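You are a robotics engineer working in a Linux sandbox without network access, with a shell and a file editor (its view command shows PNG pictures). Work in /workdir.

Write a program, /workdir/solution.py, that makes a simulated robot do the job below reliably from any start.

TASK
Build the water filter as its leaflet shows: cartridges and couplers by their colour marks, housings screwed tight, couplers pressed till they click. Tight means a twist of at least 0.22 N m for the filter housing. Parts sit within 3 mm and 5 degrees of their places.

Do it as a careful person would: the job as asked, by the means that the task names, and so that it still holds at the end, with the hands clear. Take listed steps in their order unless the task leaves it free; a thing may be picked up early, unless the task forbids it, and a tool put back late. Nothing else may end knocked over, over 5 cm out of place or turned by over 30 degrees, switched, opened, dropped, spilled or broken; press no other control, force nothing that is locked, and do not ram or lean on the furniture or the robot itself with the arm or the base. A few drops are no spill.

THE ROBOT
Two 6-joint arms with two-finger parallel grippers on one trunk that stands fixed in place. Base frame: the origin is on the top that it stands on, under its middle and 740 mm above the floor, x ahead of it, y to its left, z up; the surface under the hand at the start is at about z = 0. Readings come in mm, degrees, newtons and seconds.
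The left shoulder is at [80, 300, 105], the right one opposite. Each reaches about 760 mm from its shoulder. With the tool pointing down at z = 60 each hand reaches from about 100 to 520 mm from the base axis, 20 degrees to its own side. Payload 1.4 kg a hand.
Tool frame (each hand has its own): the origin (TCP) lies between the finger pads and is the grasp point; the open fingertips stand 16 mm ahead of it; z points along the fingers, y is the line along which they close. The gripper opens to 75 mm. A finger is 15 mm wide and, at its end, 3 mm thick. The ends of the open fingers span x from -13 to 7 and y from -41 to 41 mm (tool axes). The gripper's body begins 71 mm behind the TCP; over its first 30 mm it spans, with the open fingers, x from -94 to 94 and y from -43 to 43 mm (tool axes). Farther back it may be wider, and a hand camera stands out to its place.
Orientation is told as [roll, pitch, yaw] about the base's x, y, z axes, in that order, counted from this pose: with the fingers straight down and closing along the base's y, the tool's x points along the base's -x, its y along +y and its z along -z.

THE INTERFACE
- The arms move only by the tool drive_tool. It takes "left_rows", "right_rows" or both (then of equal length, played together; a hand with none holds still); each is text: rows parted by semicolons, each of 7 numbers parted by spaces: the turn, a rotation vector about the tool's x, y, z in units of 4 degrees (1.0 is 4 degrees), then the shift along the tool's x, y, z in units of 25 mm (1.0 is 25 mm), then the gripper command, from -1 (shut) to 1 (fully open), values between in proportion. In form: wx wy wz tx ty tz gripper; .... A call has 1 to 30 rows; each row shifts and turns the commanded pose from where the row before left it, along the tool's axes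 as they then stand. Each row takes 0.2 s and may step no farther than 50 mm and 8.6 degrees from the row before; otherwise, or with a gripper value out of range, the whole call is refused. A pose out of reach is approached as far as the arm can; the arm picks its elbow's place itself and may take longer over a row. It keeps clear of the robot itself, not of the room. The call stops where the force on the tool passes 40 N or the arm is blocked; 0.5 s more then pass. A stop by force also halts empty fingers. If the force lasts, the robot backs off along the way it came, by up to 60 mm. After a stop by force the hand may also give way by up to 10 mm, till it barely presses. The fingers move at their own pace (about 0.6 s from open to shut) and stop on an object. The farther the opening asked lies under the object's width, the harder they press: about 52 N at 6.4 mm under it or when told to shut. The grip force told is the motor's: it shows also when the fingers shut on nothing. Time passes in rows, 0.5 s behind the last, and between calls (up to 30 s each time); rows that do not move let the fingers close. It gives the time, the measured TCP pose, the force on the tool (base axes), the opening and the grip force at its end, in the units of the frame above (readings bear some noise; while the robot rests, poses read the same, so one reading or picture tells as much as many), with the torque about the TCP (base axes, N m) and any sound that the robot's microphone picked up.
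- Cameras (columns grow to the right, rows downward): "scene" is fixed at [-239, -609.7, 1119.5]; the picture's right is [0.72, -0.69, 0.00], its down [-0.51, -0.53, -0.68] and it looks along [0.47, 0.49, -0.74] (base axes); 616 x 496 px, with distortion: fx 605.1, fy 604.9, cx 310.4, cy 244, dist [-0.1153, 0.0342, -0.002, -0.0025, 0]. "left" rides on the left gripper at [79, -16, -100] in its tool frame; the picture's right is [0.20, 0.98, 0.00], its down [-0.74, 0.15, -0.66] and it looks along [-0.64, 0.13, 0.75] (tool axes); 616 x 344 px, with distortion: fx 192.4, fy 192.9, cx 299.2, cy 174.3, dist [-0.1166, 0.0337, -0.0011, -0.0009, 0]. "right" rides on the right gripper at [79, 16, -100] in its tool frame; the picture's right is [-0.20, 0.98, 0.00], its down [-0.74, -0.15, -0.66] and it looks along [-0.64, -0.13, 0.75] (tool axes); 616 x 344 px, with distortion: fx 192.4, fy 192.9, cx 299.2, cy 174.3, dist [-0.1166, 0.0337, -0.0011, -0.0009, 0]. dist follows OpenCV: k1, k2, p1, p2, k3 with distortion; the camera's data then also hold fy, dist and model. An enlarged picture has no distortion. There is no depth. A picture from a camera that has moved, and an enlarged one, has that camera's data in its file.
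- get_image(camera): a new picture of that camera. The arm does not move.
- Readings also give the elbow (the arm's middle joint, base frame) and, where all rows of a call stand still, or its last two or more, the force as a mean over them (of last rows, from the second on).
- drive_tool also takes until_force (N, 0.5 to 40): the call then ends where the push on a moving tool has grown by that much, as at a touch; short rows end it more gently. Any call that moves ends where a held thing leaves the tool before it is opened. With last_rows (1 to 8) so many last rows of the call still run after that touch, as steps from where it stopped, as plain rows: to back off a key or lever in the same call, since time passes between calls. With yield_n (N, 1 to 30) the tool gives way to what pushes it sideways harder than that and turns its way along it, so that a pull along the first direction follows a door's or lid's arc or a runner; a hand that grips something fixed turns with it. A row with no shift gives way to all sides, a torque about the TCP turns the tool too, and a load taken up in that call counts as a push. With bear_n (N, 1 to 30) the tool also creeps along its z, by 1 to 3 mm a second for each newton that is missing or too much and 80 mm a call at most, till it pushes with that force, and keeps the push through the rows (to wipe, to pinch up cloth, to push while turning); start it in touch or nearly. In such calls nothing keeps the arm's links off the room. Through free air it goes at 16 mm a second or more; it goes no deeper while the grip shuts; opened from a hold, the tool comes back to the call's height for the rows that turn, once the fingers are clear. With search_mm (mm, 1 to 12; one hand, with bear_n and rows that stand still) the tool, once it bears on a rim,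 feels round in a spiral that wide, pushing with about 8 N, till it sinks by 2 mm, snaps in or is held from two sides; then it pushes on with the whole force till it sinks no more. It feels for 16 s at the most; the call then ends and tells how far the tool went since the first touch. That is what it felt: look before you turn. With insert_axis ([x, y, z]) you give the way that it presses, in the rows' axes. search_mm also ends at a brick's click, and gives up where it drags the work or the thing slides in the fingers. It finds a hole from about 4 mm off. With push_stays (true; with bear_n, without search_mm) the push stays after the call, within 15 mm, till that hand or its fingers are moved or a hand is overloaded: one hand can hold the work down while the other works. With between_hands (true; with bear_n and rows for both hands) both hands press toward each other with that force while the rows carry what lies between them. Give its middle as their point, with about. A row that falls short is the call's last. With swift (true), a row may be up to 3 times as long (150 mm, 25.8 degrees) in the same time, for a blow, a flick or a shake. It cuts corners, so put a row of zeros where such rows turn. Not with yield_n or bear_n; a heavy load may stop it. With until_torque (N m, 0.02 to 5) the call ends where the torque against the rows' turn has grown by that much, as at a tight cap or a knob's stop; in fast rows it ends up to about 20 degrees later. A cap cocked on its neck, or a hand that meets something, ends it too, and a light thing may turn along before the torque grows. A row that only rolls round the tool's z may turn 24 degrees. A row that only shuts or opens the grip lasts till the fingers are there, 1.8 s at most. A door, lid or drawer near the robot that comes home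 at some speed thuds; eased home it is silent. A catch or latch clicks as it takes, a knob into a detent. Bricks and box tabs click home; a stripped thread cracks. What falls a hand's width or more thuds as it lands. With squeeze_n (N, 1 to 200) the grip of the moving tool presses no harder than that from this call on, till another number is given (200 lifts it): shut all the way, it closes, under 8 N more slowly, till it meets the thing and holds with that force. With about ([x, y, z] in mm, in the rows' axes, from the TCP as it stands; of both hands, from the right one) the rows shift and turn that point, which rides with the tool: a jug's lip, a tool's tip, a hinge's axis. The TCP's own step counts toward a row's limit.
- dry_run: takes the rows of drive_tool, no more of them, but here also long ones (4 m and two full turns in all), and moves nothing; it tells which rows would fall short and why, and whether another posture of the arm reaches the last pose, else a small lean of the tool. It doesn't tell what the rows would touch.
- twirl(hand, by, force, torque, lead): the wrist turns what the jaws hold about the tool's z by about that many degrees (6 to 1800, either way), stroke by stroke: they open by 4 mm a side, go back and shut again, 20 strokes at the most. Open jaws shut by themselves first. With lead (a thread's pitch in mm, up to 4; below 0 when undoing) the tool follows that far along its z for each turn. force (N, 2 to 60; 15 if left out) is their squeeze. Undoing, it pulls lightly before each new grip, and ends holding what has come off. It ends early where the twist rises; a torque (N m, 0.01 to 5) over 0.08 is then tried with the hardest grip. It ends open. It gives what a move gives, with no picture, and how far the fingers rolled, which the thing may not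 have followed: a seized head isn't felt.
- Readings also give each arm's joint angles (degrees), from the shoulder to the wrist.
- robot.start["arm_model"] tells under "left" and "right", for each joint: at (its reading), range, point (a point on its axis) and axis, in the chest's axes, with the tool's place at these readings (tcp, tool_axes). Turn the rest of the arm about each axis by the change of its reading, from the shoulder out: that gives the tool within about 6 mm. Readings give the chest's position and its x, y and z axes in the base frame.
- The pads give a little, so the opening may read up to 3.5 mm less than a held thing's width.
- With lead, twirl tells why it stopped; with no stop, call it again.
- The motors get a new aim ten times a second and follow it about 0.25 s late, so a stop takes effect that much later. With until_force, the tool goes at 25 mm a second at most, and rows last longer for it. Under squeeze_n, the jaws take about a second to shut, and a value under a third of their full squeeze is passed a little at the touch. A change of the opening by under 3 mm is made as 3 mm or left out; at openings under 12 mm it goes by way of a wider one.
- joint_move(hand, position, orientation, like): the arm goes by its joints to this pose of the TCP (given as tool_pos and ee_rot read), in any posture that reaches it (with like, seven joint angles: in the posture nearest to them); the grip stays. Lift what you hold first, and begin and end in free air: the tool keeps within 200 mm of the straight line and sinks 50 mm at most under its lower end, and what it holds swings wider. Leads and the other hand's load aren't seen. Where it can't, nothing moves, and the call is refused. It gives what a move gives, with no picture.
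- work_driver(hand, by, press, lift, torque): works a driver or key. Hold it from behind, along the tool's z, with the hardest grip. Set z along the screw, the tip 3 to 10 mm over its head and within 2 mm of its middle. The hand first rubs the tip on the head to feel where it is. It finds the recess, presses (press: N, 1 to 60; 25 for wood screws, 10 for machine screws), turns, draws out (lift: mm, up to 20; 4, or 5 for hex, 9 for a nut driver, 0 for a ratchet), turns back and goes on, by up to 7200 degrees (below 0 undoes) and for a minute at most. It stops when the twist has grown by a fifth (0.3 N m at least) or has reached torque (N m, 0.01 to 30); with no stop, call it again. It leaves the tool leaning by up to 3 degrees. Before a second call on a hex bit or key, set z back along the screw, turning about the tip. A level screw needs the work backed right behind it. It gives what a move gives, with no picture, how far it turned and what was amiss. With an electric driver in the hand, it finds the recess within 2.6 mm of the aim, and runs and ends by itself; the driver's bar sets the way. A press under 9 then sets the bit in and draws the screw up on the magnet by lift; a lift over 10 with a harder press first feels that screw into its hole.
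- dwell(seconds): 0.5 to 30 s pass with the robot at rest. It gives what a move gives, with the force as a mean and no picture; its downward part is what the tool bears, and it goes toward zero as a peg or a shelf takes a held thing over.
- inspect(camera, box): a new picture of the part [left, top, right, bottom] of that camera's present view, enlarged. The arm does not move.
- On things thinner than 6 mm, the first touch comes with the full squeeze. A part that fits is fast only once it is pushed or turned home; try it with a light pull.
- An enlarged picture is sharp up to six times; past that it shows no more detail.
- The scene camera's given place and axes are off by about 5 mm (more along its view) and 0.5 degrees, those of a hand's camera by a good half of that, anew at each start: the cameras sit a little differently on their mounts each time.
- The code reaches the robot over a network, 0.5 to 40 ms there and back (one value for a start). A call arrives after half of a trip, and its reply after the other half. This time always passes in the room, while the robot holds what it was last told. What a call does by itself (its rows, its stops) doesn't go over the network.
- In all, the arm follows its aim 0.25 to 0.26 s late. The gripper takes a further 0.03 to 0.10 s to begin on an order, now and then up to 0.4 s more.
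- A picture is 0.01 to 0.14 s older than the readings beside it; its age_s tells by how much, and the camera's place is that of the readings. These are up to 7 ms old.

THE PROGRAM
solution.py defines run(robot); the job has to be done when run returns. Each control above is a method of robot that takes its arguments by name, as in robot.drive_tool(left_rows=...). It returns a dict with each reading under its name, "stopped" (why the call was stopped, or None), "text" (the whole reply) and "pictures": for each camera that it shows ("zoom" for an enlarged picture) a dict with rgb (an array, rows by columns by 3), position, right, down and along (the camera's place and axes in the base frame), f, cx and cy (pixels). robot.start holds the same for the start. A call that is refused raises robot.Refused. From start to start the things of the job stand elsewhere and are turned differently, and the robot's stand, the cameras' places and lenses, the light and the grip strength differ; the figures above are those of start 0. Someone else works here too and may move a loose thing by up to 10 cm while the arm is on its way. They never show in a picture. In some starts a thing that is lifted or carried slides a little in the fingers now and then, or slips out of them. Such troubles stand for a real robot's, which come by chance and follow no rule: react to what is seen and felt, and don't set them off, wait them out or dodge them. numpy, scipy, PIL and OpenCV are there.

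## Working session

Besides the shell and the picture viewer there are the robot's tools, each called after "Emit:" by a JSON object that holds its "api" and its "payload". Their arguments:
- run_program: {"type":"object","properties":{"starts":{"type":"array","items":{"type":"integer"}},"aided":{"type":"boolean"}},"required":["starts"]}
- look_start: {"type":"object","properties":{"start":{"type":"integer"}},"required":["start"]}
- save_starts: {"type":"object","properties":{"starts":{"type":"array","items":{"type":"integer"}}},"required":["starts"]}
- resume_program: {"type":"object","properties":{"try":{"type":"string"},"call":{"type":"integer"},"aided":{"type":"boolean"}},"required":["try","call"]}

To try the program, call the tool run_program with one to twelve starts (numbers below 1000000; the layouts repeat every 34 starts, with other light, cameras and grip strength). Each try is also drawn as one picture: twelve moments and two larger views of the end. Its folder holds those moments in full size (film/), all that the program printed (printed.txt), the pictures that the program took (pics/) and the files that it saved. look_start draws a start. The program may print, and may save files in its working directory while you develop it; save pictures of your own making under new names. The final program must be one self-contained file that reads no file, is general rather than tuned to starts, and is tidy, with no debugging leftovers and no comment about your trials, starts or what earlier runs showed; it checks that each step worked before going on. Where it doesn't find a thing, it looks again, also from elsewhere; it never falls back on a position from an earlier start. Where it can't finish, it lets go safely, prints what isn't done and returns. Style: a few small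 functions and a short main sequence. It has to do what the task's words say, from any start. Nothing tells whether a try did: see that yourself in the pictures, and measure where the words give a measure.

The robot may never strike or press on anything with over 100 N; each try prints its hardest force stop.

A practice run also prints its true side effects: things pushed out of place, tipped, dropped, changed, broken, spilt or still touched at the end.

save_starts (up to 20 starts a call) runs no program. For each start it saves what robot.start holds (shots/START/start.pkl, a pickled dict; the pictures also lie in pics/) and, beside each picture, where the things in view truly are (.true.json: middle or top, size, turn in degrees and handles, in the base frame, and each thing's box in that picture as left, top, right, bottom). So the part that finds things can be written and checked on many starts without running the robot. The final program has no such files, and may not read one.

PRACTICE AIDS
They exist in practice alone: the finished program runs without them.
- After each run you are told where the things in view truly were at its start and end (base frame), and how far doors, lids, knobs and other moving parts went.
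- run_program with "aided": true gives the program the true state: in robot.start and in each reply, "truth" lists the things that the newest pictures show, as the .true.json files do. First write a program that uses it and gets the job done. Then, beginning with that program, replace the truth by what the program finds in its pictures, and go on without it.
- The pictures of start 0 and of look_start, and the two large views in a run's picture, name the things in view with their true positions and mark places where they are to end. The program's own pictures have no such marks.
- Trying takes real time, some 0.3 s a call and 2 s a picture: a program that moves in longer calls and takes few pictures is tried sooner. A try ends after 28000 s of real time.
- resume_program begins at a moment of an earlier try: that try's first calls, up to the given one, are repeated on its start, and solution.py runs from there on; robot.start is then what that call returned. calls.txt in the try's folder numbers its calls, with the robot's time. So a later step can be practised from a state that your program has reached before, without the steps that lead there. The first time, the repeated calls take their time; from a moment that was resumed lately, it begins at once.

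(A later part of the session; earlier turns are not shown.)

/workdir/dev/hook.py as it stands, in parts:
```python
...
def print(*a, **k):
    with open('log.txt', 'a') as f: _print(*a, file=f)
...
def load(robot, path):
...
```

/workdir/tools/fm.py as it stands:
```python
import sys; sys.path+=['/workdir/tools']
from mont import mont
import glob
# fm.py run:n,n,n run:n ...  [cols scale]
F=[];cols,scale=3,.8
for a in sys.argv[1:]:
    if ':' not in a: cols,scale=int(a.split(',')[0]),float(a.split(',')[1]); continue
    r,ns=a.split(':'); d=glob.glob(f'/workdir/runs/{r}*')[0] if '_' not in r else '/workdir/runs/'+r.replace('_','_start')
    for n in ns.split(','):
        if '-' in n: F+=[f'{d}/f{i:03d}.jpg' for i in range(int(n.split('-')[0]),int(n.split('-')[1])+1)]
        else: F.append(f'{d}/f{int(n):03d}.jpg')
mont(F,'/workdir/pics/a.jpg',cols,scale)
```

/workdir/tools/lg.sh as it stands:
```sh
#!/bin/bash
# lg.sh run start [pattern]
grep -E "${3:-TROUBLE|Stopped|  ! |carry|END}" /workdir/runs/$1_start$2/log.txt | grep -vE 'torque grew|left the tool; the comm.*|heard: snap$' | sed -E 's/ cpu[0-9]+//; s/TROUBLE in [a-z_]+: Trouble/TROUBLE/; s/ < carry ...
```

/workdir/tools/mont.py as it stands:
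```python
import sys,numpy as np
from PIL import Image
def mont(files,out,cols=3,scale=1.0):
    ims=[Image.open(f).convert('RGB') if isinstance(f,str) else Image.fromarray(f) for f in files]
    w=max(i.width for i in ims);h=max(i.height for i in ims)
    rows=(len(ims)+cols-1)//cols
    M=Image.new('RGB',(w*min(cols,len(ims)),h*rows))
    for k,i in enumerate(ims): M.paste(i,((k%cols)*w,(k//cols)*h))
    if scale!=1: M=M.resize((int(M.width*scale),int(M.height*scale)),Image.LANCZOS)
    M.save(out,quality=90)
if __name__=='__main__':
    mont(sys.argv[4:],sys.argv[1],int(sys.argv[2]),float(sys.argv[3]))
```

```bash
cd /workdir; for s in 64 66; do echo == $s; W=220 tools/lg.sh 051 $s | tail -32; done
```

```text
== 64
[702s] carry orange cartridge at [213 215 56.] up=True right h60 tilt 30.0 cost 1.5 seat
[793s] carry white housing at [410 -318 73.] up=True right h68 tilt 40.0 cost 2.1 seat
[1016s] carry white housing at [327 -246 38.] up=False right h95 tilt -70.0 cost 2.6 seat
[1279s] carry white housing at [551 -264 36.] up=False right h95 tilt -60.0 cost 4.3 seat
[1540s] carry blue coupler at [236 -164 21.] up=False left h47 tilt 70.0 cost 5.8 seat
[1668s] carry red coupler at [196 140 14.] up=False left h47 tilt 70.0 cost 9.3 seat
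[1708s] TROUBLE the red coupler is not seen in the hand < see_held < see_held < align < slip_on
[1783s] carry red coupler at [196 141 14.] up=False left h48 tilt 69.13680687182037 cost 9.2 seat
[1822s] TROUBLE the red coupler is not seen in the hand < see_held < see_held < pick
 ! left 1827.6 aim-q [-0.62 4.67 -14.43 3.56 0.61 -1.04] F [-1.1, -0.8, -4.3] left hand out of reach, approached as far as the arm can: row 2 (row 2: joint 4 at its end (1 is at the shoulder); short by 8.0 mm and 0.0 deg
 ! short left q [36.69 13.66 100.24 86.79 84.27 28.47] aim-q [-0.62 4.67 -14.43 3.56 0.61 -1.04] goal [36.01 18.25 85.77 90.3 84.99 27.41] 8
[1828s] TROUBLE the left arm was stopped: it fell short < check < withdraw < let_go < free_hand
 ! left 1831.3 aim-q [-1.39 5.33 -16.46 3.48 0.98 -1.01] F [-1.2, 0.4, 0.4] left hand out of reach, approached as far as the arm can: row 1 (row 1: joint 4 at its end (1 is at the shoulder); short by 9.0 mm and 3.0 degre
 ! short left q [36.69 14.04 100.31 86.82 84.31 28.48] aim-q [-1.39 5.33 -16.46 3.48 0.98 -1.01] goal [35.2 19.41 83.91 90.3 85.24 27.45] 8
[1832s] TROUBLE the left arm was stopped: it fell short < check < withdraw < let_go < free_hand
 ! left 1834.9 aim-q [-1.38 5.29 -16.44 3.44 0.98 -1.02] F [-1.1, -0.6, 1.5] left hand out of reach, approached as far as the arm can: row 1 (row 1: joint 4 at its end (1 is at the shoulder); short by 8.0 mm and 3.0 degr
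 ! short left q [36.66 14.44 100.32 86.86 84.27 28.46] aim-q [-1.38 5.29 -16.44 3.44 0.98 -1.02] goal [35.18 19.76 83.93 90.3 85.2 27.42] 8
[1836s] TROUBLE the left arm was stopped: it fell short < check < withdraw < let_go < free_hand
 ! left 1838.6 aim-q [-1.32 5.26 -16.38 3.43 -1.08 -1.01] F [-1.7, 0.3, 1.5] left hand out of reach, approached as far as the arm can: row 1 (row 1: joint 4 at its end (1 is at the shoulder); short by 9.0 mm and 3.0 degr
 ! short left q [36.65 14.85 100.32 86.88 84.22 28.45] aim-q [-1.32 5.26 -16.38 3.43 -1.08 -1.01] goal [35.29 20.1 84 90.3 83.2 27.5 ] 8
[1839s] TROUBLE the left arm was stopped: it fell short < check < withdraw < let_go < free_hand
 ! left 1842.0 aim-q [-1.32 5.19 -16.33 3.39 1.05 -0.96] F [-1.7, -0.2, 2.1] left hand out of reach, approached as far as the arm can: row 1 (row 1: joint 4 at its end (1 is at the shoulder); short by 5.0 mm and 3.0 degr
 ! short left q [36.65 15.28 100.32 86.95 84.26 28.45] aim-q [-1.32 5.19 -16.33 3.39 1.05 -0.96] goal [35.24 20.44 84.05 90.3 85.31 27.5 ] 8
[1843s] TROUBLE the left arm was stopped: it fell short < check < withdraw < let_go < free_hand
 ! left 1845.4 aim-q [-1.31 5.14 -16.24 3.37 -1.09 -0.97] F [-2.5, 0.0, 0.5] left hand out of reach, approached as far as the arm can: row 1 (row 1: joint 4 at its end (1 is at the shoulder); short by 9.0 mm and 2.0 degr
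 ! short left q [36.56 15.68 100.36 86.94 84.2 28.47] aim-q [-1.31 5.14 -16.24 3.37 -1.09 -0.97] goal [35.25 20.83 84.16 90.3 83.21 27.5 ] 8
[1846s] TROUBLE the left arm was stopped: it fell short < check < withdraw < let_go < free_hand
Stopped: the left arm was stopped: it fell short Not done: red coupler
 ! left 1848.9 aim-q [-1.36 5.04 -16.14 3.34 0.98 -1 ] F [-1.7, -0.3, 1.5] left hand out of reach, approached as far as the arm can: row 1 (row 1: joint 4 at its end (1 is at the shoulder); short by 13.0 mm and 1.0 degre
 ! short left q [36.39 15.94 100.49 86.91 84.23 28.42] aim-q [-1.36 5.04 -16.14 3.34 0.98 -1 ] goal [34.98 21.08 84.33 90.3 85.23 27.45] 8
[1850s] TROUBLE the left arm was stopped: it fell short < check < withdraw < let_go < free_hand
[1850s] END [[0.7, 11.8, 0.0], [15.2, 0.0, 0.0], [0.0, 0.0, 14.2]]
== 66
[271s] carry white housing at [447 -277 38.] up=False right h91 tilt 100.0 cost 6.7 -> table [365 -380 29.] up=False
[323s] carry black ring at [240 179 22.] up=True left h14 tilt 0.0 cost 7.5 seat
[405s] carry black ring at [245 94 22.] up=True left h14 tilt 0.0 cost 7.2 seat
[454s] carry black ring at [250 9 22.] up=True right h14 tilt 0.0 cost 7.9 seat
[531s] carry black cartridge at [466 387 56.] up=True left h84 tilt 20.0 cost 1.0 seat
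[602s] carry white cartridge at [367 333 56.] up=True left h84 tilt 20.0 cost 0.6 seat
[661s] carry orange cartridge at [268 292 56.] up=True left h84 tilt 20.0 cost 1.0 seat
[738s] carry white housing at [306 -166 39.] up=False right h68 tilt -70.0 cost 3.7 seat
[770s] TROUBLE the white housing is no longer in its place < approach < pick
[788s] carry white housing at [316 -420 27.] up=False right h68 tilt -70.97592089483734 cost 4.0 seat
[1068s] carry white housing at [509 -163 38.] up=False right h94 tilt 50.0 cost 4.9 -> table [260 -155 9.] up=True
[1139s] carry white housing at [259 -156 72.] up=True left h68 tilt 30.0 cost 1.6 seat
[1384s] carry white housing at [323 -255 38.] up=False right h92 tilt 90.0 cost 5.0 -> table [320 -166 38.] up=False
[1449s] carry white housing at [318 -230 36.] up=False right h95 tilt -70.0 cost 1.5 seat
[1684s] carry blue coupler at [175 -139 11.] up=False right h44 tilt -100.0 cost 7.8 -> table [256 -110 21.] up=False
[1726s] carry blue coupler at [228 -110 19.] up=False left h49 tilt 60.0 cost 2.4 seat
[1889s] TROUBLE the blue coupler did not click < press
[1943s] TROUBLE the blue coupler did not click < press
 ! left 1992.0 aim-q [0.06 9.67 8.77 7.26 10.73 0.01] F [-1.1, -0.6, 3.3] stops so far: 1, the hardest at 41 N | stopped in row 3 (left hand): the force on the tool passed its limit at 41 N (the readings are from after t
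[1996s] TROUBLE the blue coupler did not click < press
[2051s] TROUBLE the blue coupler did not click < press
[2106s] TROUBLE the blue coupler did not click < press
[2157s] TROUBLE the blue coupler did not click < press
[2212s] TROUBLE the blue coupler did not click < press
[2264s] TROUBLE the blue coupler did not click < press
Stopped: the blue coupler did not click Not done: blue coupler, red coupler
[2276s] END [[0.9, 9.9, 0.0], [15.8, 0.0, 0.0], [0.0, 0.0, 16.5]]
```

```bash
cd /workdir && for s in 46 47 50 60 61 62 63 65 67; do echo == $s; W=150 tools/lg.sh 051 $s 'TROUBLE|Stopped|END'; done; cat dev/state.py; ls runs/051_start41 | head -5; ls runs/051_start41/*.png
```

```text
== 46
[1361s] TROUBLE the white housing lies elsewhere < approach < pick
[2090s] END [[0.6, 11.6, 0.0], [13.2, 0.0, 0.0], [0.1, 0.8, 12.8]]
== 47
[1989s] END [[0.7, 10.9, 0.0], [12.5, 0.0, 0.0], [0.0, 0.0, 15.6]]
== 50
[1904s] END [[0.8, 10.9, 0.0], [17.3, 0.0, 0.0], [0.0, 0.0, 16.5]]
== 60
[2008s] END [[1.2, 10.0, 0.0], [16.9, 0.0, 0.0], [0.0, 0.0, 15.7]]
== 61
[2041s] END [[0.1, 10.2, 0.0], [13.6, 0.0, 0.0], [0.4, 0.0, 13.3]]
== 62
[333s] TROUBLE the white housing is not seen in the hand < see_held < see_held < pick
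[1630s] TROUBLE the blue coupler is not seen in the hand < see_held < see_held < pick
[1857s] TROUBLE the red coupler is not seen in the hand < see_held < see_held < pick
[2079s] END [[1.1, 11.1, 0.0], [16.0, 0.0, 0.0], [0.0, 0.0, 14.3]]
== 63
[1001s] TROUBLE the white housing is no longer in its place < approach < pick
[1415s] TROUBLE the white housing is no longer in its place < approach < pick
[2475s] END [[1.1, 12.0, 0.0], [15.0, 0.0, 0.0], [0.0, 0.0, 15.4]]
== 65
[1832s] END [[0.8, 10.3, 0.0], [14.4, 0.0, 0.0], [0.0, 0.0, 12.5]]
== 67
[1974s] END [[0.6, 11.9, 0.0], [13.7, 0.0, 0.0], [0.0, 0.0, 13.8]]
from undump import *
class R: pass
def bench(run,s,name):
    r=R(); r.start=pickle.load(open(f'/workdir/shots/{s%34}/start.pkl','rb')); b=Bench(r)
    st=pickle.load(open(f'/workdir/runs/{run}_start{s}/{name}.pkl','rb'))
    for a,x,pk in zip(b.arms,st['arms'],st['parked']):
        a.errors,a.lens,a.aim,a.width,a.lag,a.mount=x[:6]; a.q=a.aim; a.T=a.pose(a.q); a.parked=pk
    b.scene.T,b.scene.fix=st['scene'][:2]; b.marks=st['marks']
    for t,T in zip((b.base,b.board,b.fittings,b.leaflet,*b.parts),st['T']): t.T=T
    for p,x,f in zip(b.parts,st['seat'],st['flags']): p.seat,(p.lost,p.fast)=x,f
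    return b
def near(b,a,q,opening,n=4):
    B=a.balls(np.array(q,float),opening); out=[]
    for t in b.things():
        d=t.distance(B[:-UPPER_ARM,:3])-B[:-UPPER_ARM,3]; i=d.argmin(); out.append((round(d[i]),t.name,i-len(B),B[i].round()))
    own=cdist(B[:-14,:3],B[-12:,:3])-B[:-14,3:]-B[-12:,3]; i,j=np.unravel_index(own.argmin(),own.shape)
    print('TCP',a.pose(np.array(q,float))[:3,3].round(),'z',a.pose(np.array(q,float))[:3,2],'own',own.min().round(),i-len(B),j-12,B[i].round())
    for o in sorted(out,key=lambda o:o[0])[:n]: print('   ',o)
import json
def true_things(s):
    out={}
    for f in sorted(glob.glob(f'/workdir/shots/{s%34}/pics/*.true.json')):
        d=json.load(open(f)); d=d if isinstance(d,list) else d['things']
        for t in d: out[t['name'],tuple(t['centre'])]=t
    return list(out.values())
calls.txt
f001.jpg
f002.jpg
f003.jpg
f004.jpg
runs/051_start41/film.png
```

```bash
cd /workdir && awk -F'[][s]' '{print}' runs/051_start66/log.txt | sed -n '/^\[1726s\]/,/^\[1943s\]/p' | cut -c1-230 | head -70; grep -n -i -E "snap|click" runs/051_start66/log.txt | cut -c1-200 | head; cat dev/hook.py
```

```text
469:   ! left 1871.3 aim-q [ 0.1   0.38 -0.02 -0.21 -0.68 -0.05] F [-2.1, 0.7, -0.4] heard: snap
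471:[1889s] TROUBLE in press: Trouble the blue coupler did not click < press
489:[1943s] TROUBLE in press: Trouble the blue coupler did not click < press
508:[1996s] TROUBLE in press: Trouble the blue coupler did not click < press
526:[2051s] TROUBLE in press: Trouble the blue coupler did not click < press
544:[2106s] TROUBLE in press: Trouble the blue coupler did not click < press
562:[2157s] TROUBLE in press: Trouble the blue coupler did not click < press
580:[2212s] TROUBLE in press: Trouble the blue coupler did not click < press
598:[2264s] TROUBLE in press: Trouble the blue coupler did not click < press
599:Stopped: the blue coupler did not click. Not done: blue coupler, red coupler




# ------------------------------------------------------------ dev only
import pickle, time, traceback, os, functools
np.set_printoptions(precision=2, suppress=True, linewidth=170)
_n, _print, BENCH, QUIET, VERBOSE = [0], print, [], [], False
def print(*a, **k):
    with open('log.txt', 'a') as f: _print(*a, file=f)
def clock(): return max(a.reply['clock'] for a in BENCH[0].arms) if BENCH else 0
def draw(view, things, others=(), txt=''):
    im = np.ascontiguousarray(np.clip(view.rgb, 0, 255).astype('u1'))
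    for t in things:
        p, u, n, c, _ = outline(view, t, [*others, *view.screens])
        if len(u) == 0: continue
        d, w = match_edges(view, u, n, c, 2)
        for a, b, e in zip(u, w, d): cv2.circle(im, (int(a[0] + .5), int(a[1] + .5)), 1, (0, 255, 0) if b > .3 and abs(e) < 1.5 else (255, 0, 255), -1)
    _n[0] += 1
    cv2.putText(im, f'{_n[0]} {txt}', (4, 20), 0, .6, (255, 255, 0), 2)
    cv2.imwrite(f'f{_n[0]:03d}.jpg', im[..., ::-1], [1, 80])
def plain(t):
    if isinstance(t.solids[0], Balls): return ('balls', np.c_[t.solids[0].centres, t.solids[0].radii], t.T)
    if t.name == 'fingers': return ('fingers', 2 * abs(t.points[:, 1]).min() - .4, t.T)
    if t.name == 'base': return ('base', [(p.name, p.seat) for p in BENCH[0].seated()] if len(t.solids) > 14 else [], t.T)
    return (t.name, None, t.T)
def dump(kind, view, thing, others):
    jpg = cv2.imencode('.jpg', np.clip(view.rgb / 1.3, 0, 255).astype('u1'), [1, 93])[1]
    pickle.dump(dict(kind=kind, jpg=jpg, f=view.f, middle=view.middle, T=view.T, screens=[plain(t) for t in view.screens],
                     thing=plain(thing), others=[plain(t) for t in others]), open(f'v{_n[0] + 1:03d}.pkl', 'wb'))
_search = search
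def search(view, guesses, reach, others=(), tries=4, spread=None):
    t, s = _search(view, guesses, reach, others, tries, spread)
    if tries != 3 and not QUIET:
        dump('search', view, guesses[0], others); draw(view, [t], others, f'{t.name} {s:.2f}')
        print(f'  f{_n[0]} {t.name} n{len(guesses)} s{s:.2f} at', t.centre.round(1), 'moved', (t.centre - guesses[0].centre).round(1), 'lean %.1f' % lean(t.T, np.eye(4)))
    return t, s
_note = Arm.note
def note(self, reply):
    new = reply is not getattr(self, 'reply', None); _note(self, reply)
    if new and reply is not self.robot.start and (reply['stopped'] or 'short' in reply['text'] or 'heard' in reply['text']):
        extra = ' | '.join(l for l in reply['text'].splitlines() if not l.startswith(('left_', 'right_', 'chest', 'clock', 'left joints', 'right joints')))
        print('   !', self.name, reply['clock'], 'aim-q', self.aim - self.q, 'F', reply[self.name + '_force'], extra[:300])
Arm.note = note
_jump = Arm.jump
_send = Arm.send
def send(self, aims, give=5, **o):
    self.before = None; r = _send(self, aims, give, **o)
    if r == 'it fell short': print('   ! short', self.name, 'q', self.q, 'aim-q', self.before, 'goal', aims[-1], len(aims))
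    return r
Arm.send = send
def jump(self, q):
    self.before = self.aim - self.q
    try: _jump(self, q)
    except self.robot.Refused as e: print('   ! refused', self.name, str(e)[:150]); raise
Arm.jump = jump
def save(b, name):
    st = dict(arms=[(a.errors, a.lens, a.aim, a.width, a.lag, a.mount, a.camera.lens, a.camera.gain, a.hold, b.parts.index(a.held) if a.held else None) for a in b.arms],
              scene=(b.scene.T, b.scene.fix, b.scene.gain, b.scene.lens), T=[t.T for t in (b.base, b.board, b.fittings, b.leaflet, *b.parts)],
              seat=[p.seat for p in b.parts], turned=[p.turned for p in b.parts], flags=[(p.lost, p.fast) for p in b.parts], held=[(a.grasp.__dict__ if a.grasp else None, a.source) for a in b.arms], clock=clock(), marks=b.marks, parked=[a.parked for a in b.arms], random=b.random)
    slim = lambda lens: {**lens, 'rgb': np.zeros(lens['rgb'].shape, 'u1')[:1, :1], 'shape': lens['rgb'].shape}
    st['arms'] = [(*s[:6], slim(s[6]), *s[7:]) for s in st['arms']]; st['scene'] = (*st['scene'][:3], slim(st['scene'][3]))
    pickle.dump(st, open(name + '.pkl', 'wb'))
def load(robot, path):
    st = pickle.load(open(path, 'rb'))
    fat = lambda lens: {**lens, 'rgb': np.zeros(lens['shape'], 'u1')} if 'shape' in lens else lens
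    robot.start['pictures'] = dict(scene=fat(st['scene'][3]), left=fat(st['arms'][0][6]), right=fat(st['arms'][1][6]))
    b = Bench(robot)
    for a, s, parked in zip(b.arms, st['arms'], st['parked']):
        a.errors, a.lens, a.aim, a.width, a.lag, a.mount, a.camera.lens, a.camera.gain, a.hold, held = s
        a.camera.lens = fat(a.camera.lens); a.held = None if held is None else b.parts[held]; a.note(robot.start); a.parked = parked
    b.scene.T, b.scene.fix, b.scene.gain, _ = st['scene']; b.marks, b.random = st['marks'], st['random']
    for t, T in zip((b.base, b.board, b.fittings, b.leaflet, *b.parts), st['T']): t.T = T
    for p, s, f in zip(b.parts, st["seat"], st.get("flags", [(T is None, False) for T in st["T"][4:]])): p.seat, (p.lost, p.fast) = s, f
    return b
_init = Bench.__init__
def init(self, robot): _init(self, robot); BENCH[:] = [self]
Bench.__init__ = init
_see_held = see_held
def see_held(arm, view=None):
    view = view or arm.look(apply(arm.T @ arm.hold, arm.held.points), 15); h = arm.hold; dump('held', view.within(arm.T), arm.held.at(h), [])
    try: t, s = _see_held(arm, view)
    except Trouble: draw(view.within(arm.T), [arm.held.at(h)], (), 'held lost'); print(f'  f{_n[0]} held lost, opening', arm.opening); raise
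    draw(view.within(arm.T), [t], (), f'held {t.name} {s:.2f}')
    print(f'  f{_n[0]} held {t.name} s{s:.2f} change', gap(h, arm.hold).round(1), 'opening', arm.opening)
    return t, s
_see_base = fit_base
def fit_base(b, view):
    others = b.things(b.base, b.board, b.fittings, *b.seated()); A = b.assembly(); dump('base', view, A, others); QUIET.append(1); T0 = b.base.T
    try: T = _see_base(b, view)
    except Trouble: draw(view, [A], others, 'base lost'); print(f'  f{_n[0]} base lost'); raise
    finally: QUIET.pop()
    s = fit(view, A.at(T), [1e-3] * 6, others, (2,))[1]
    draw(view, [A.at(T)], others, 'base %.2f' % s); print(f'  f{_n[0]} base s{s:.2f} change', gap(T0, T).round(1))
    return T
def snap(b, points, margin, txt='', arm=None):
    v = b.look(np.atleast_2d(points), margin, arm); draw(v, [], (), txt); print(f'  f{_n[0]} snap', txt)
def state(arm, txt=''):
    r, h = arm.reply, arm.name
    print(f"   {txt} t={r['clock']} p", arm.T[:3, 3].round(1), 'F', r[h + '_force'], 'M', r[h + '_ft_torque'], 'open', r[h + '_opening'], r[h + '_grasp_force'], 'lead', arm.aim - arm.q)
_settle, _nudge = Arm.settle, Arm.nudge
def nudge(self, step):
    q = self.q; _nudge(self, step); self.tries += 1
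    if VERBOSE: print('       nudge', step, 'did', self.q - q)
def settle(self, T, within=0.8, point=(0, 0, 0), tries=8, height=.35):
    self.tries = 0; s = _settle(self, T, within, point, tries, height); print('     settle %.1f' % s, self.tries, 'miss', gap(T @ shift(*point), self.T @ shift(*point)).round(1)); return s
Arm.settle, Arm.nudge = settle, nudge
_relax = Arm.relax
def relax(self):
    if not hasattr(self, 'tries') or sys._getframe(1).f_code.co_name != 'settle': state(self, 'relax ' + sys._getframe(1).f_code.co_name)
    _relax(self)
import sys
Arm.relax = relax
def truth(b, *names, cam='scene'):
    r = b.robot.get_image(camera=cam)
    for t in r.get('truth', []):
        if any(n in t['name'] for n in names): print('      truth', t['name'], t['centre'], 'yaw', t.get('yaw'), 'tilt', t.get('tilt'), t.get('foot_top_z'))
def logged(f, tell):
    @functools.wraps(f)
    def g(*a, **k):
        print(f'[{clock():.0f}s cpu{time.process_time():.0f}] {f.__name__}', tell(*a, **k))
        try: r = f(*a, **k)
        except Exception as e:
            if not hasattr(e, 'told'):
                e.told = 1; print(f'[{clock():.0f}s] TROUBLE in {f.__name__}: {type(e).__name__} {str(e)[:200]}', '<', ' < '.join(t.name for t in traceback.extract_tb(e.__traceback__)[:0:-1]))
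            raise
        if r is not None: print(f'    {f.__name__} ->', r)
        return r
    return g
def tell_install(b, name, x, k):
    _s[0] += 1; save(b, f's{_s[0]:02d}'); return f'{name} x={x} setbacks={k} state s{_s[0]:02d} at {clock()}'
_s = [0]
install = logged(install, tell_install)
carry = logged(carry, lambda b, m, s: f'{m.part.name} at {m.part.centre.round()} up={m.part.upright} {m.arm.name} h{m.grasp.T[2, 3]:.0f} tilt {m.grasp.tilt} cost {m.cost:.1f} ' + ('seat' if m.seating else f'-> table {m.ends[0][:3, 3].round()} up={m.ends[0][2, 2] > .9}'))
_screw = screw
def screw(b, h, c):
    try: _screw(b, h, c)
    finally: print('    screw turned %.0f' % h.turned)
screw, press, free_hand = logged(screw, lambda *a: ''), logged(press, lambda *a: ''), logged(free_hand, lambda b, a: a.name)
secure, tuck_in, examine = (logged(f, lambda *a: '') for f in (secure, tuck_in, examine))
look_round, calibrate = logged(look_round, lambda *a: ''), logged(calibrate, lambda b, a, k: a.name)
Bench.survey = logged(Bench.survey, lambda b, w: [p.name for p in b.missing()])
Bench.find_base = logged(Bench.find_base, lambda b: '')
_sits = sits
def sits(b, part, seat, arm=None):
    r = _sits(b, part, seat, arm); print('    sits', part.name, r); return r
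_run = run
def run(robot):
    try: _run(robot)
    except Exception: print(traceback.format_exc())
    b = BENCH[0]; print(f'[{clock():.0f}s cpu{time.process_time():.0f}] END', b.marks.round(1).tolist())
    for a in b.arms: print(a.name, a.errors.round(1).tolist(), a.lens[:3, 3])
```

```bash
cd /workdir && sed -n '425,490p' runs/051_start66/log.txt | cut -c1-210
```

```text
  f242 red coupler n1 s0.57 at [206.5 261.7  20.2] moved [ 0.1  0.8 -1.1] lean 89.7
[1684s cpu143] carry blue coupler at [ 175. -139.   11.] up=False right h44 tilt -100.0 cost 7.8 -> table [ 256. -110.   21.] up=False
  f243 blue coupler n1 s0.50 at [ 174.9 -141.6    9.1] moved [ 0.  -2.4 -2.1] lean 92.4
     settle 21.7 1 miss [-1.6  1.5  1.8  1.7  0.2  0.1]
  f244 blue coupler n1 s0.55 at [ 174.3 -142.1    9.6] moved [-0.6 -0.5  0.5] lean 91.8
     settle 10.9 1 miss [ 0.3 -1.1 -0.   0.2 -0.4  0.3]
  f245 held blue coupler s0.27 change [-0.7  1.   0.4  0.4 -0.3 -2.4] opening 19.4
  f246 held blue coupler s0.25 change [ 0.3  0.5  0.1  0.  -0.  -0.1] opening 19.4
     settle 8.8 1 miss [-0.1  0.5  0.7 -0.2 -0.8 -1.1]
   relax put_down t=1721.3 p [ 210.2 -110.3   28.7] F [-2.1, 0.3, 7.7] M [-0.2, -0.09, -0.04] open 19.4 33.2 lead [-0.28  1.43  1.32 -1.77 -0.53 -0.42]
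  f247 blue coupler n1 s0.54 at [ 228.3 -110.5   19. ] moved [-1.2 -0.4  0.9] lean 88.9
  f248 red coupler n1 s0.57 at [206.5 261.7  20.2] moved [ 0.2  0.9 -1.2] lean 89.6
[1726s cpu144] carry blue coupler at [ 228. -110.   19.] up=False left h49 tilt 60.0 cost 2.4 seat
  f249 blue coupler n1 s0.48 at [ 230.6 -109.5   19.8] moved [ 2.3  0.9 -1.8] lean 91.9
  f250 blue coupler n25 s0.48 at [ 230.6 -109.5   19.8] moved [  2.3   0.9 -15.6] lean 91.8
     settle 22.9 0 miss [-0.3 -0.4 -1.1  0.2  0.2 -0.1]
  f251 blue coupler n1 s0.49 at [ 229.7 -110.3   20.3] moved [-0.9 -0.8  0.5] lean 91.1
  f252 blue coupler n25 s0.49 at [ 229.7 -110.3   20.3] moved [ -0.9  -0.8 -15.1] lean 91.1
     settle 9.7 1 miss [-0.7 -1.3  1.1 -0.6 -0.2 -0. ]
  f253 held blue coupler s0.49 change [ 1.8  1.7 -1.4 -0.1 -0.6  0.2] opening 10.8
  f254 held blue coupler s0.44 change [ 0.7 -0.3  0.4  0.  -0.  -0. ] opening 10.8
  f255 base s0.55 change [ 0.1  0.5 -0.7  0.  -0.3 -0.1]
     settle 5.0 5 miss [ 0.1 -0.4  0.2  0.4  2.  -1.8]
  f256 held blue coupler s0.42 change [ 0.2 -0.1 -0.2 -0.   0.   0. ] opening 10.8
  f257 base s0.53 change [-0.6 -0.8  0.6  0.  -0.4 -0.1]
     settle 1.3 5 miss [ 0.2  0.3  1.   0.2  2.  -1.5]
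  f258 held blue coupler s0.45 change [-0.3  0.1  0.   0.  -0.  -0. ] opening 10.8
  f259 base s0.54 change [ 0.3  0.8 -0.7  0.1 -0.2  0. ]
     settle 1.4 5 miss [-0.   0.5  0.5  0.8  2.  -1.5]
  f260 held blue coupler s0.45 change [ 0.6 -0.2  0.  -0.   0.   0. ] opening 10.8
  f261 base s0.53 change [-0.7 -1.2 -0.7 -0.  -0.2 -0.1]
     settle 2.1 5 miss [ 0.1 -0.9  1.5  0.3  1.6 -2. ]
  f262 held blue coupler s0.44 change [-0.5  0.2 -0.  -0.   0.   0. ] opening 10.8
  f263 base s0.55 change [ 0.  -0.  -0.5 -0.  -0.1  0. ]
     settle 1.5 5 miss [ 0.3  0.1  0.1  0.6  1.8 -1.8]
   relax slip_on t=1852.1 p [362.9 256.1  97.4] F [-1.9, 1.8, 11.0] M [0.13, 0.3, 0.03] open 10.8 37.6 lead [-0.03  1.39  2.09 -2.08  2.04 -1.58]
  f264 base s0.48 change [ 0.4  1.  -0.7 -0.1 -0.2  0.2]
  f265 blue coupler n2 s0.50 at [365.9 249.9  72.3] moved [-0.2  0.3  0.4] lean 0.8
    sits blue coupler True
[1857s cpu153] press 
  f266 blue coupler n1 s0.54 at [366.2 249.4  72.1] moved [ 0.1 -0.2  0.2] lean 0.4
     settle 21.3 0 miss [ 0.1 -0.9 -0.2 -0.3  0.2 -0. ]
  f267 blue coupler n1 s0.51 at [366.6 251.4  71.8] moved [ 0.4  2.  -0.3] lean 0.5
     settle 10.0 0 miss [-0.1  0.3 -1.9  0.2  0.2  0.1]
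   ! left 1871.3 aim-q [ 0.1   0.38 -0.02 -0.21 -0.68 -0.05] F [-2.1, 0.7, -0.4] heard: snap
   relax press t=1884.7 p [358.7 261.7  89.6] F [1.4, 0.3, 37.5] M [-0.36, -0.56, -0.07] open 10.8 49.7 lead [ 0.1   7.89  7.96  5.58  8.63 -0.01]
[1889s] TROUBLE in press: Trouble the blue coupler did not click < press
[1889s cpu154] free_hand left
   relax free_hand t=1889.4 p [359.  270.3 153.1] F [-6.1, -2.1, -4.3] M [0.1, -0.03, 0.09] open 28.8 0.0 lead [-0.42  0.75 -1.37  1.54 -1.06 -0.96]
[1901s cpu154] free_hand right
[1901s cpu154] find_base 
  f268 base n34 s0.65 at [375.4 102.9  92.2] moved [-9.2 -0.1 -0.2] lean 0.1
  f269 base n1 s0.67 at [375.3 102.5  92.4] moved [-0.1 -0.4  0.3] lean 0.1
[1901s cpu156] install blue coupler x=-148 setbacks=1 state s12 at 1900.7
[1901s cpu156] examine 
  f270 base s0.46 change [ 0.8  1.5 -2.2  0.1  0.1 -0. ]
  f271 blue coupler n2 s0.34 at [366.4 249.6  71.6] moved [-0.3 -0.7 -0.3] lean 2.6
    sits blue coupler True
[1901s cpu158] press 
  f272 blue coupler n1 s0.50 at [366.7 250.   71.1] moved [ 0.  -0.3 -0.8] lean 0.7
     settle 21.2 0 miss [ 1.1  1.  -0.6  0.2  0.2  0.2]
  f273 blue coupler n1 s0.51 at [366.9 249.6  70.3] moved [ 0.3 -0.4 -0.8] lean 0.9
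     settle 11.2 0 miss [ 0.1  0.2 -3.2 -0.2  0.7  0.2]
   relax press t=1938.3 p [360.6 257.4  84.6] F [1.1, -0.4, 39.2] M [-0.31, -0.52, -0.1] open 20.2 50.4 lead [ 0.16  8.56  8.42  6.46 10.01 -0.01]
[1943s] TROUBLE in press: Trouble the blue coupler did not click < press
[1943s cpu158] free_hand left
```

```bash
cd /workdir && sed -n '/^\[1668s/,/^\[1828s/p' runs/051_start64/log.txt | cut -c1-200; python3 -c "
import pickle
s=pickle.load(open('shots/0/start.pkl','rb'))
for j in s['arm_model']['left']['joints'] if 'joints' in s['arm_model']['left'] else s['arm_model']['left']: print(j)
"
```

```text
[1668s cpu132] install red coupler x=148 setbacks=0 state s11 at 1667.9
  f241 red coupler n1 s0.55 at [195.8 140.4  14.7] moved [-0.2  0.2  0.9] lean 83.8
[1668s cpu134] carry red coupler at [196. 140.  14.] up=False left h47 tilt 70.0 cost 9.3 seat
  f242 red coupler n1 s0.63 at [194.7 141.3  15.1] moved [-1.2  1.1  1.2] lean 84.1
     settle 18.6 0 miss [ 0.3 -1.1  2.  -0.4 -0.  -0.1]
  f243 red coupler n1 s0.61 at [195.  141.2  14.9] moved [ 0.3 -0.  -0.2] lean 86.4
     settle 11.7 5 miss [ 2.6 -3.2 12.9 -0.9 -1.5 -2.4]
  f244 held red coupler s0.25 change [ 2.1 -1.6 17.5 -0.4 10.9  1.9] opening 0.0
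  f245 held lost, opening 0.0
[1708s] TROUBLE in carry: Trouble the red coupler is not seen in the hand < see_held < see_held < align < slip_on < carry
[1708s cpu135] free_hand left
   relax free_hand t=1708.5 p [ 354.8 -131.   121.1] F [0.3, -0.2, 3.8] M [0.06, 0.1, -0.13] open 0.0 35.8 lead [ 0.44  1.37  0.64 -0.77  1.37 -0.53]
[1734s cpu135] free_hand right
[1734s cpu135] find_base 
  f246 base n34 s0.70 at [405.6  13.6  91.8] moved [-8.8 -0.8 -0.6] lean 0.3
  f247 base n1 s0.72 at [405.3  13.8  91.9] moved [-0.3  0.2  0.1] lean 0.2
[1734s cpu137] install red coupler x=148 setbacks=1 state s12 at 1733.6
[1734s cpu137] examine 
  f248 base s0.61 change [ 0.2 -0.5 -0.6 -0.1 -0.2 -0. ]
  f249 red coupler n1 s0.19 at [ 405.  -131.3   69.6] moved [-0.2  2.8 -2.3] lean 6.0
    sits red coupler False
  f250 base s0.61 change [ 0.2 -0.4 -0.6 -0.1 -0.2 -0. ]
  f251 red coupler n2 s0.19 at [ 405.1 -131.1   70.1] moved [ 0.   3.  -1.8] lean 7.4
    sits red coupler False
  f252 base s0.56 change [ 0.  -0.9 -1.3 -0.2  0.3 -0.1]
  f253 red coupler n2 s0.17 at [ 401.9 -139.2   71. ] moved [-3.3 -5.1 -0.9] lean 2.8
    sits red coupler False
[1783s cpu143] survey ['red coupler']
  f254 red coupler n1 s0.62 at [195.8 140.7  12.8] moved [-0.5  0.3  0.3] lean 84.9
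[1783s cpu146] carry red coupler at [196. 141.  14.] up=False left h48 tilt 69.13680687182037 cost 9.2 seat
  f255 red coupler n1 s0.63 at [194.  142.   15.1] moved [-1.6  1.   1.5] lean 85.5
     settle 17.7 0 miss [-0.8  0.7 -1.8  0.1  0.4 -0.2]
  f256 red coupler n1 s0.59 at [194.9 142.4  15.1] moved [0.9 0.4 0. ] lean 86.3
     settle 9.2 5 miss [ 11.3 -12.7   1.4  -1.7  -2.8  -1.3]
  f257 held lost, opening 0.0
[1822s] TROUBLE in carry: Trouble the red coupler is not seen in the hand < see_held < see_held < pick < carry
[1822s cpu147] free_hand left
   relax free_hand t=1822.2 p [221.1 136.1  70.8] F [0.4, 0.2, -5.0] M [0.1, -0.14, 0.06] open 0.0 0.1 lead [-0.01 -1.22 -1.29  0.66 -0.87 -0.69]
   ! left 1827.6 aim-q [ -0.62   4.67 -14.43   3.56   0.61  -1.04] F [-1.1, -0.8, -4.3] left hand out of reach, approached as far as the arm can: row 2 (row 2: joint 4 at its end (1 is at the shoulder
   ! short left q [ 36.69  13.66 100.24  86.79  84.27  28.47] aim-q [ -0.62   4.67 -14.43   3.56   0.61  -1.04] goal [36.01 18.25 85.77 90.3  84.99 27.41] 8
[1828s] TROUBLE in free_hand: Trouble the left arm was stopped: it fell short < check < withdraw < let_go < free_hand
at
range
point
axis
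slides
tcp
tool_axes
```

```bash
cd /workdir && grep -n -B8 -A3 "held lost" runs/051_start62/log.txt | cut -c1-190
```

```text
57-  f50 base n1 s0.84 at [395.9 166.   36.7] moved [ 0.3  0.1 -0.6] lean 0.3
58-[290s cpu46] secure 
59-[290s cpu48] carry white housing at [ 517. -124.   38.] up=False left h96 tilt -40.0 cost 9.0 -> table [ 290. -215.   38.] up=False
60-  f51 white housing n1 s0.57 at [ 517.6 -124.4   40.2] moved [ 0.6 -0.6  2.5] lean 90.3
61-     settle 24.7 0 miss [0.6 0.7 1.8 0.2 0.  0.4]
62-  f52 white housing n1 s0.43 at [ 516.6 -124.5   40.6] moved [-0.9 -0.1  0.4] lean 87.9
63-  f53 white housing n25 s0.20 at [ 509.4 -134.7   42.1] moved [ -8.1 -10.3 -30.8] lean 92.2
64-     settle 12.2 4 miss [-0.2  0.1 -1.6 -0.8  0.9  0.2]
65:  f54 held lost, opening 25.6
66-[333s] TROUBLE in carry: Trouble the white housing is not seen in the hand < see_held < see_held < pick < carry
67-[333s cpu49] free_hand left
68-   relax free_hand t=332.8 p [515.3 -91.9  81.1] F [-13.5, 7.2, -3.0] M [-0.1, -0.01, 0.0] open 25.6 0.1 lead [-0.12  1.61 -1.12  1.39  0.79 -0.33]
--
419-  f243 red coupler n1 s0.52 at [227.3 355.3  17.1] moved [ 1.3  3.4 -4.3] lean 89.4
420-[1604s cpu138] carry blue coupler at [241.  28.  21.] up=False left h48 tilt -80.0 cost 9.2 -> table [301. -95.  21.] up=False
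421-  f244 blue coupler n1 s0.48 at [242.8  27.8  20.1] moved [ 2.2 -0.2 -1.2] lean 90.1
422-  f245 blue coupler n25 s0.50 at [242.8  27.8  20. ] moved [  2.2  -0.2 -15.4] lean 90.2
423-     settle 23.2 0 miss [-0.4  0.6 -2.3  0.4  0.4 -0.5]
424-  f246 blue coupler n1 s0.48 at [242.6  27.8  20.7] moved [-0.1  0.   0.7] lean 89.9
425-  f247 blue coupler n25 s0.48 at [242.6  28.1  21. ] moved [ -0.2   0.3 -14.4] lean 89.5
426-     settle 10.1 2 miss [-0.2 -0.5  0.6 -0.4  0.   1.2]
427:  f248 held lost, opening 0.0
428-[1630s] TROUBLE in carry: Trouble the blue coupler is not seen in the hand < see_held < see_held < pick < carry
429-[1630s cpu139] free_hand left
430-   relax free_hand t=1629.9 p [242.6  49.2  70.3] F [-1.1, -0.3, -4.9] M [-0.09, -0.08, 0.0] open 0.0 16.2 lead [-0.26 -1.33 -1.07  0.86 -0.5  -0.37]
--
477-   relax press t=1828.6 p [397.9 309.9  95.5] F [-1.8, 0.8, 20.0] M [-0.16, -0.19, -0.01] open 10.7 41.6 lead [-0.04  4.7   4.11  1.44  5.35  0.07]
478-[1833s cpu158] install red coupler x=148 setbacks=0 state s12 at 1833.0
479-  f274 red coupler n1 s0.54 at [227.3 355.3  17.1] moved [ 1.3  3.2 -4.3] lean 89.5
480-[1833s cpu160] carry red coupler at [226. 352.  21.] up=False left h46 tilt -90.0 cost 10.1 -> table [301. -95.  21.] up=False
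481-  f275 red coupler n1 s0.58 at [225.2 353.2  20.2] moved [-0.8  1.2 -1.2] lean 88.9
482-     settle 21.8 0 miss [-0.9 -0.7 -1.8  0.   0.3  0.1]
483-  f276 red coupler n1 s0.51 at [225.7 352.2  20.9] moved [ 0.5 -1.   0.7] lean 88.9
484-     settle 10.0 1 miss [ 0.6 -1.5 -0.1 -0.3 -0.  -0. ]
485:  f277 held lost, opening 10.9
486-[1857s] TROUBLE in carry: Trouble the red coupler is not seen in the hand < see_held < see_held < pick < carry
487-[1857s cpu160] free_hand left
488-   relax free_hand t=1857.0 p [205.7 354.3  70.9] F [-0.6, 1.2, -6.1] M [-0.04, -0.13, -0.08] open 10.9 35.4 lead [ 0.17 -0.88 -1.3   1.16  0.6   0.51]
489:  f278 held lost, opening 10.9
490-     settle 8.8 0 miss [-0.   0.8 -0.5  0.2  0.1  0. ]
491-   relax put_down t=1875.0 p [242.  -18.7  32.5] F [3.4, -4.4, 9.9] M [-0.07, 0.39, -0.1] open 10.9 35.5 lead [ 0.35  1.68  2.13 -3.03 -0.66  0.8 ]
492-  f279 red coupler n1 s0.57 at [226.3 -35.6  20.8] moved [-3.8 -2.8 -2.6] lean 89.4
```

```bash
cd /workdir && python3 tools/fm.py 051_64:241-245,255-257 3,0.7 && grep -n "drive_tool" runs/051_start64/calls.txt | awk -F'[ :]+' '1' | grep -E " 16(8[0-9]|9[0-9])\.[0-9]" | cut -c1-170 | head -30
```

```text
969:969 1680.0 s drive_tool
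972:972 1682.7 s drive_tool
973:973 1683.6 s drive_tool
974:974 1685.5 s drive_tool
975:975 1687.4 s drive_tool
976:976 1689.3 s drive_tool
977:977 1691.2 s drive_tool
978:978 1693.1 s drive_tool
979:979 1695.0 s drive_tool
980:980 1697.3 s drive_tool
```

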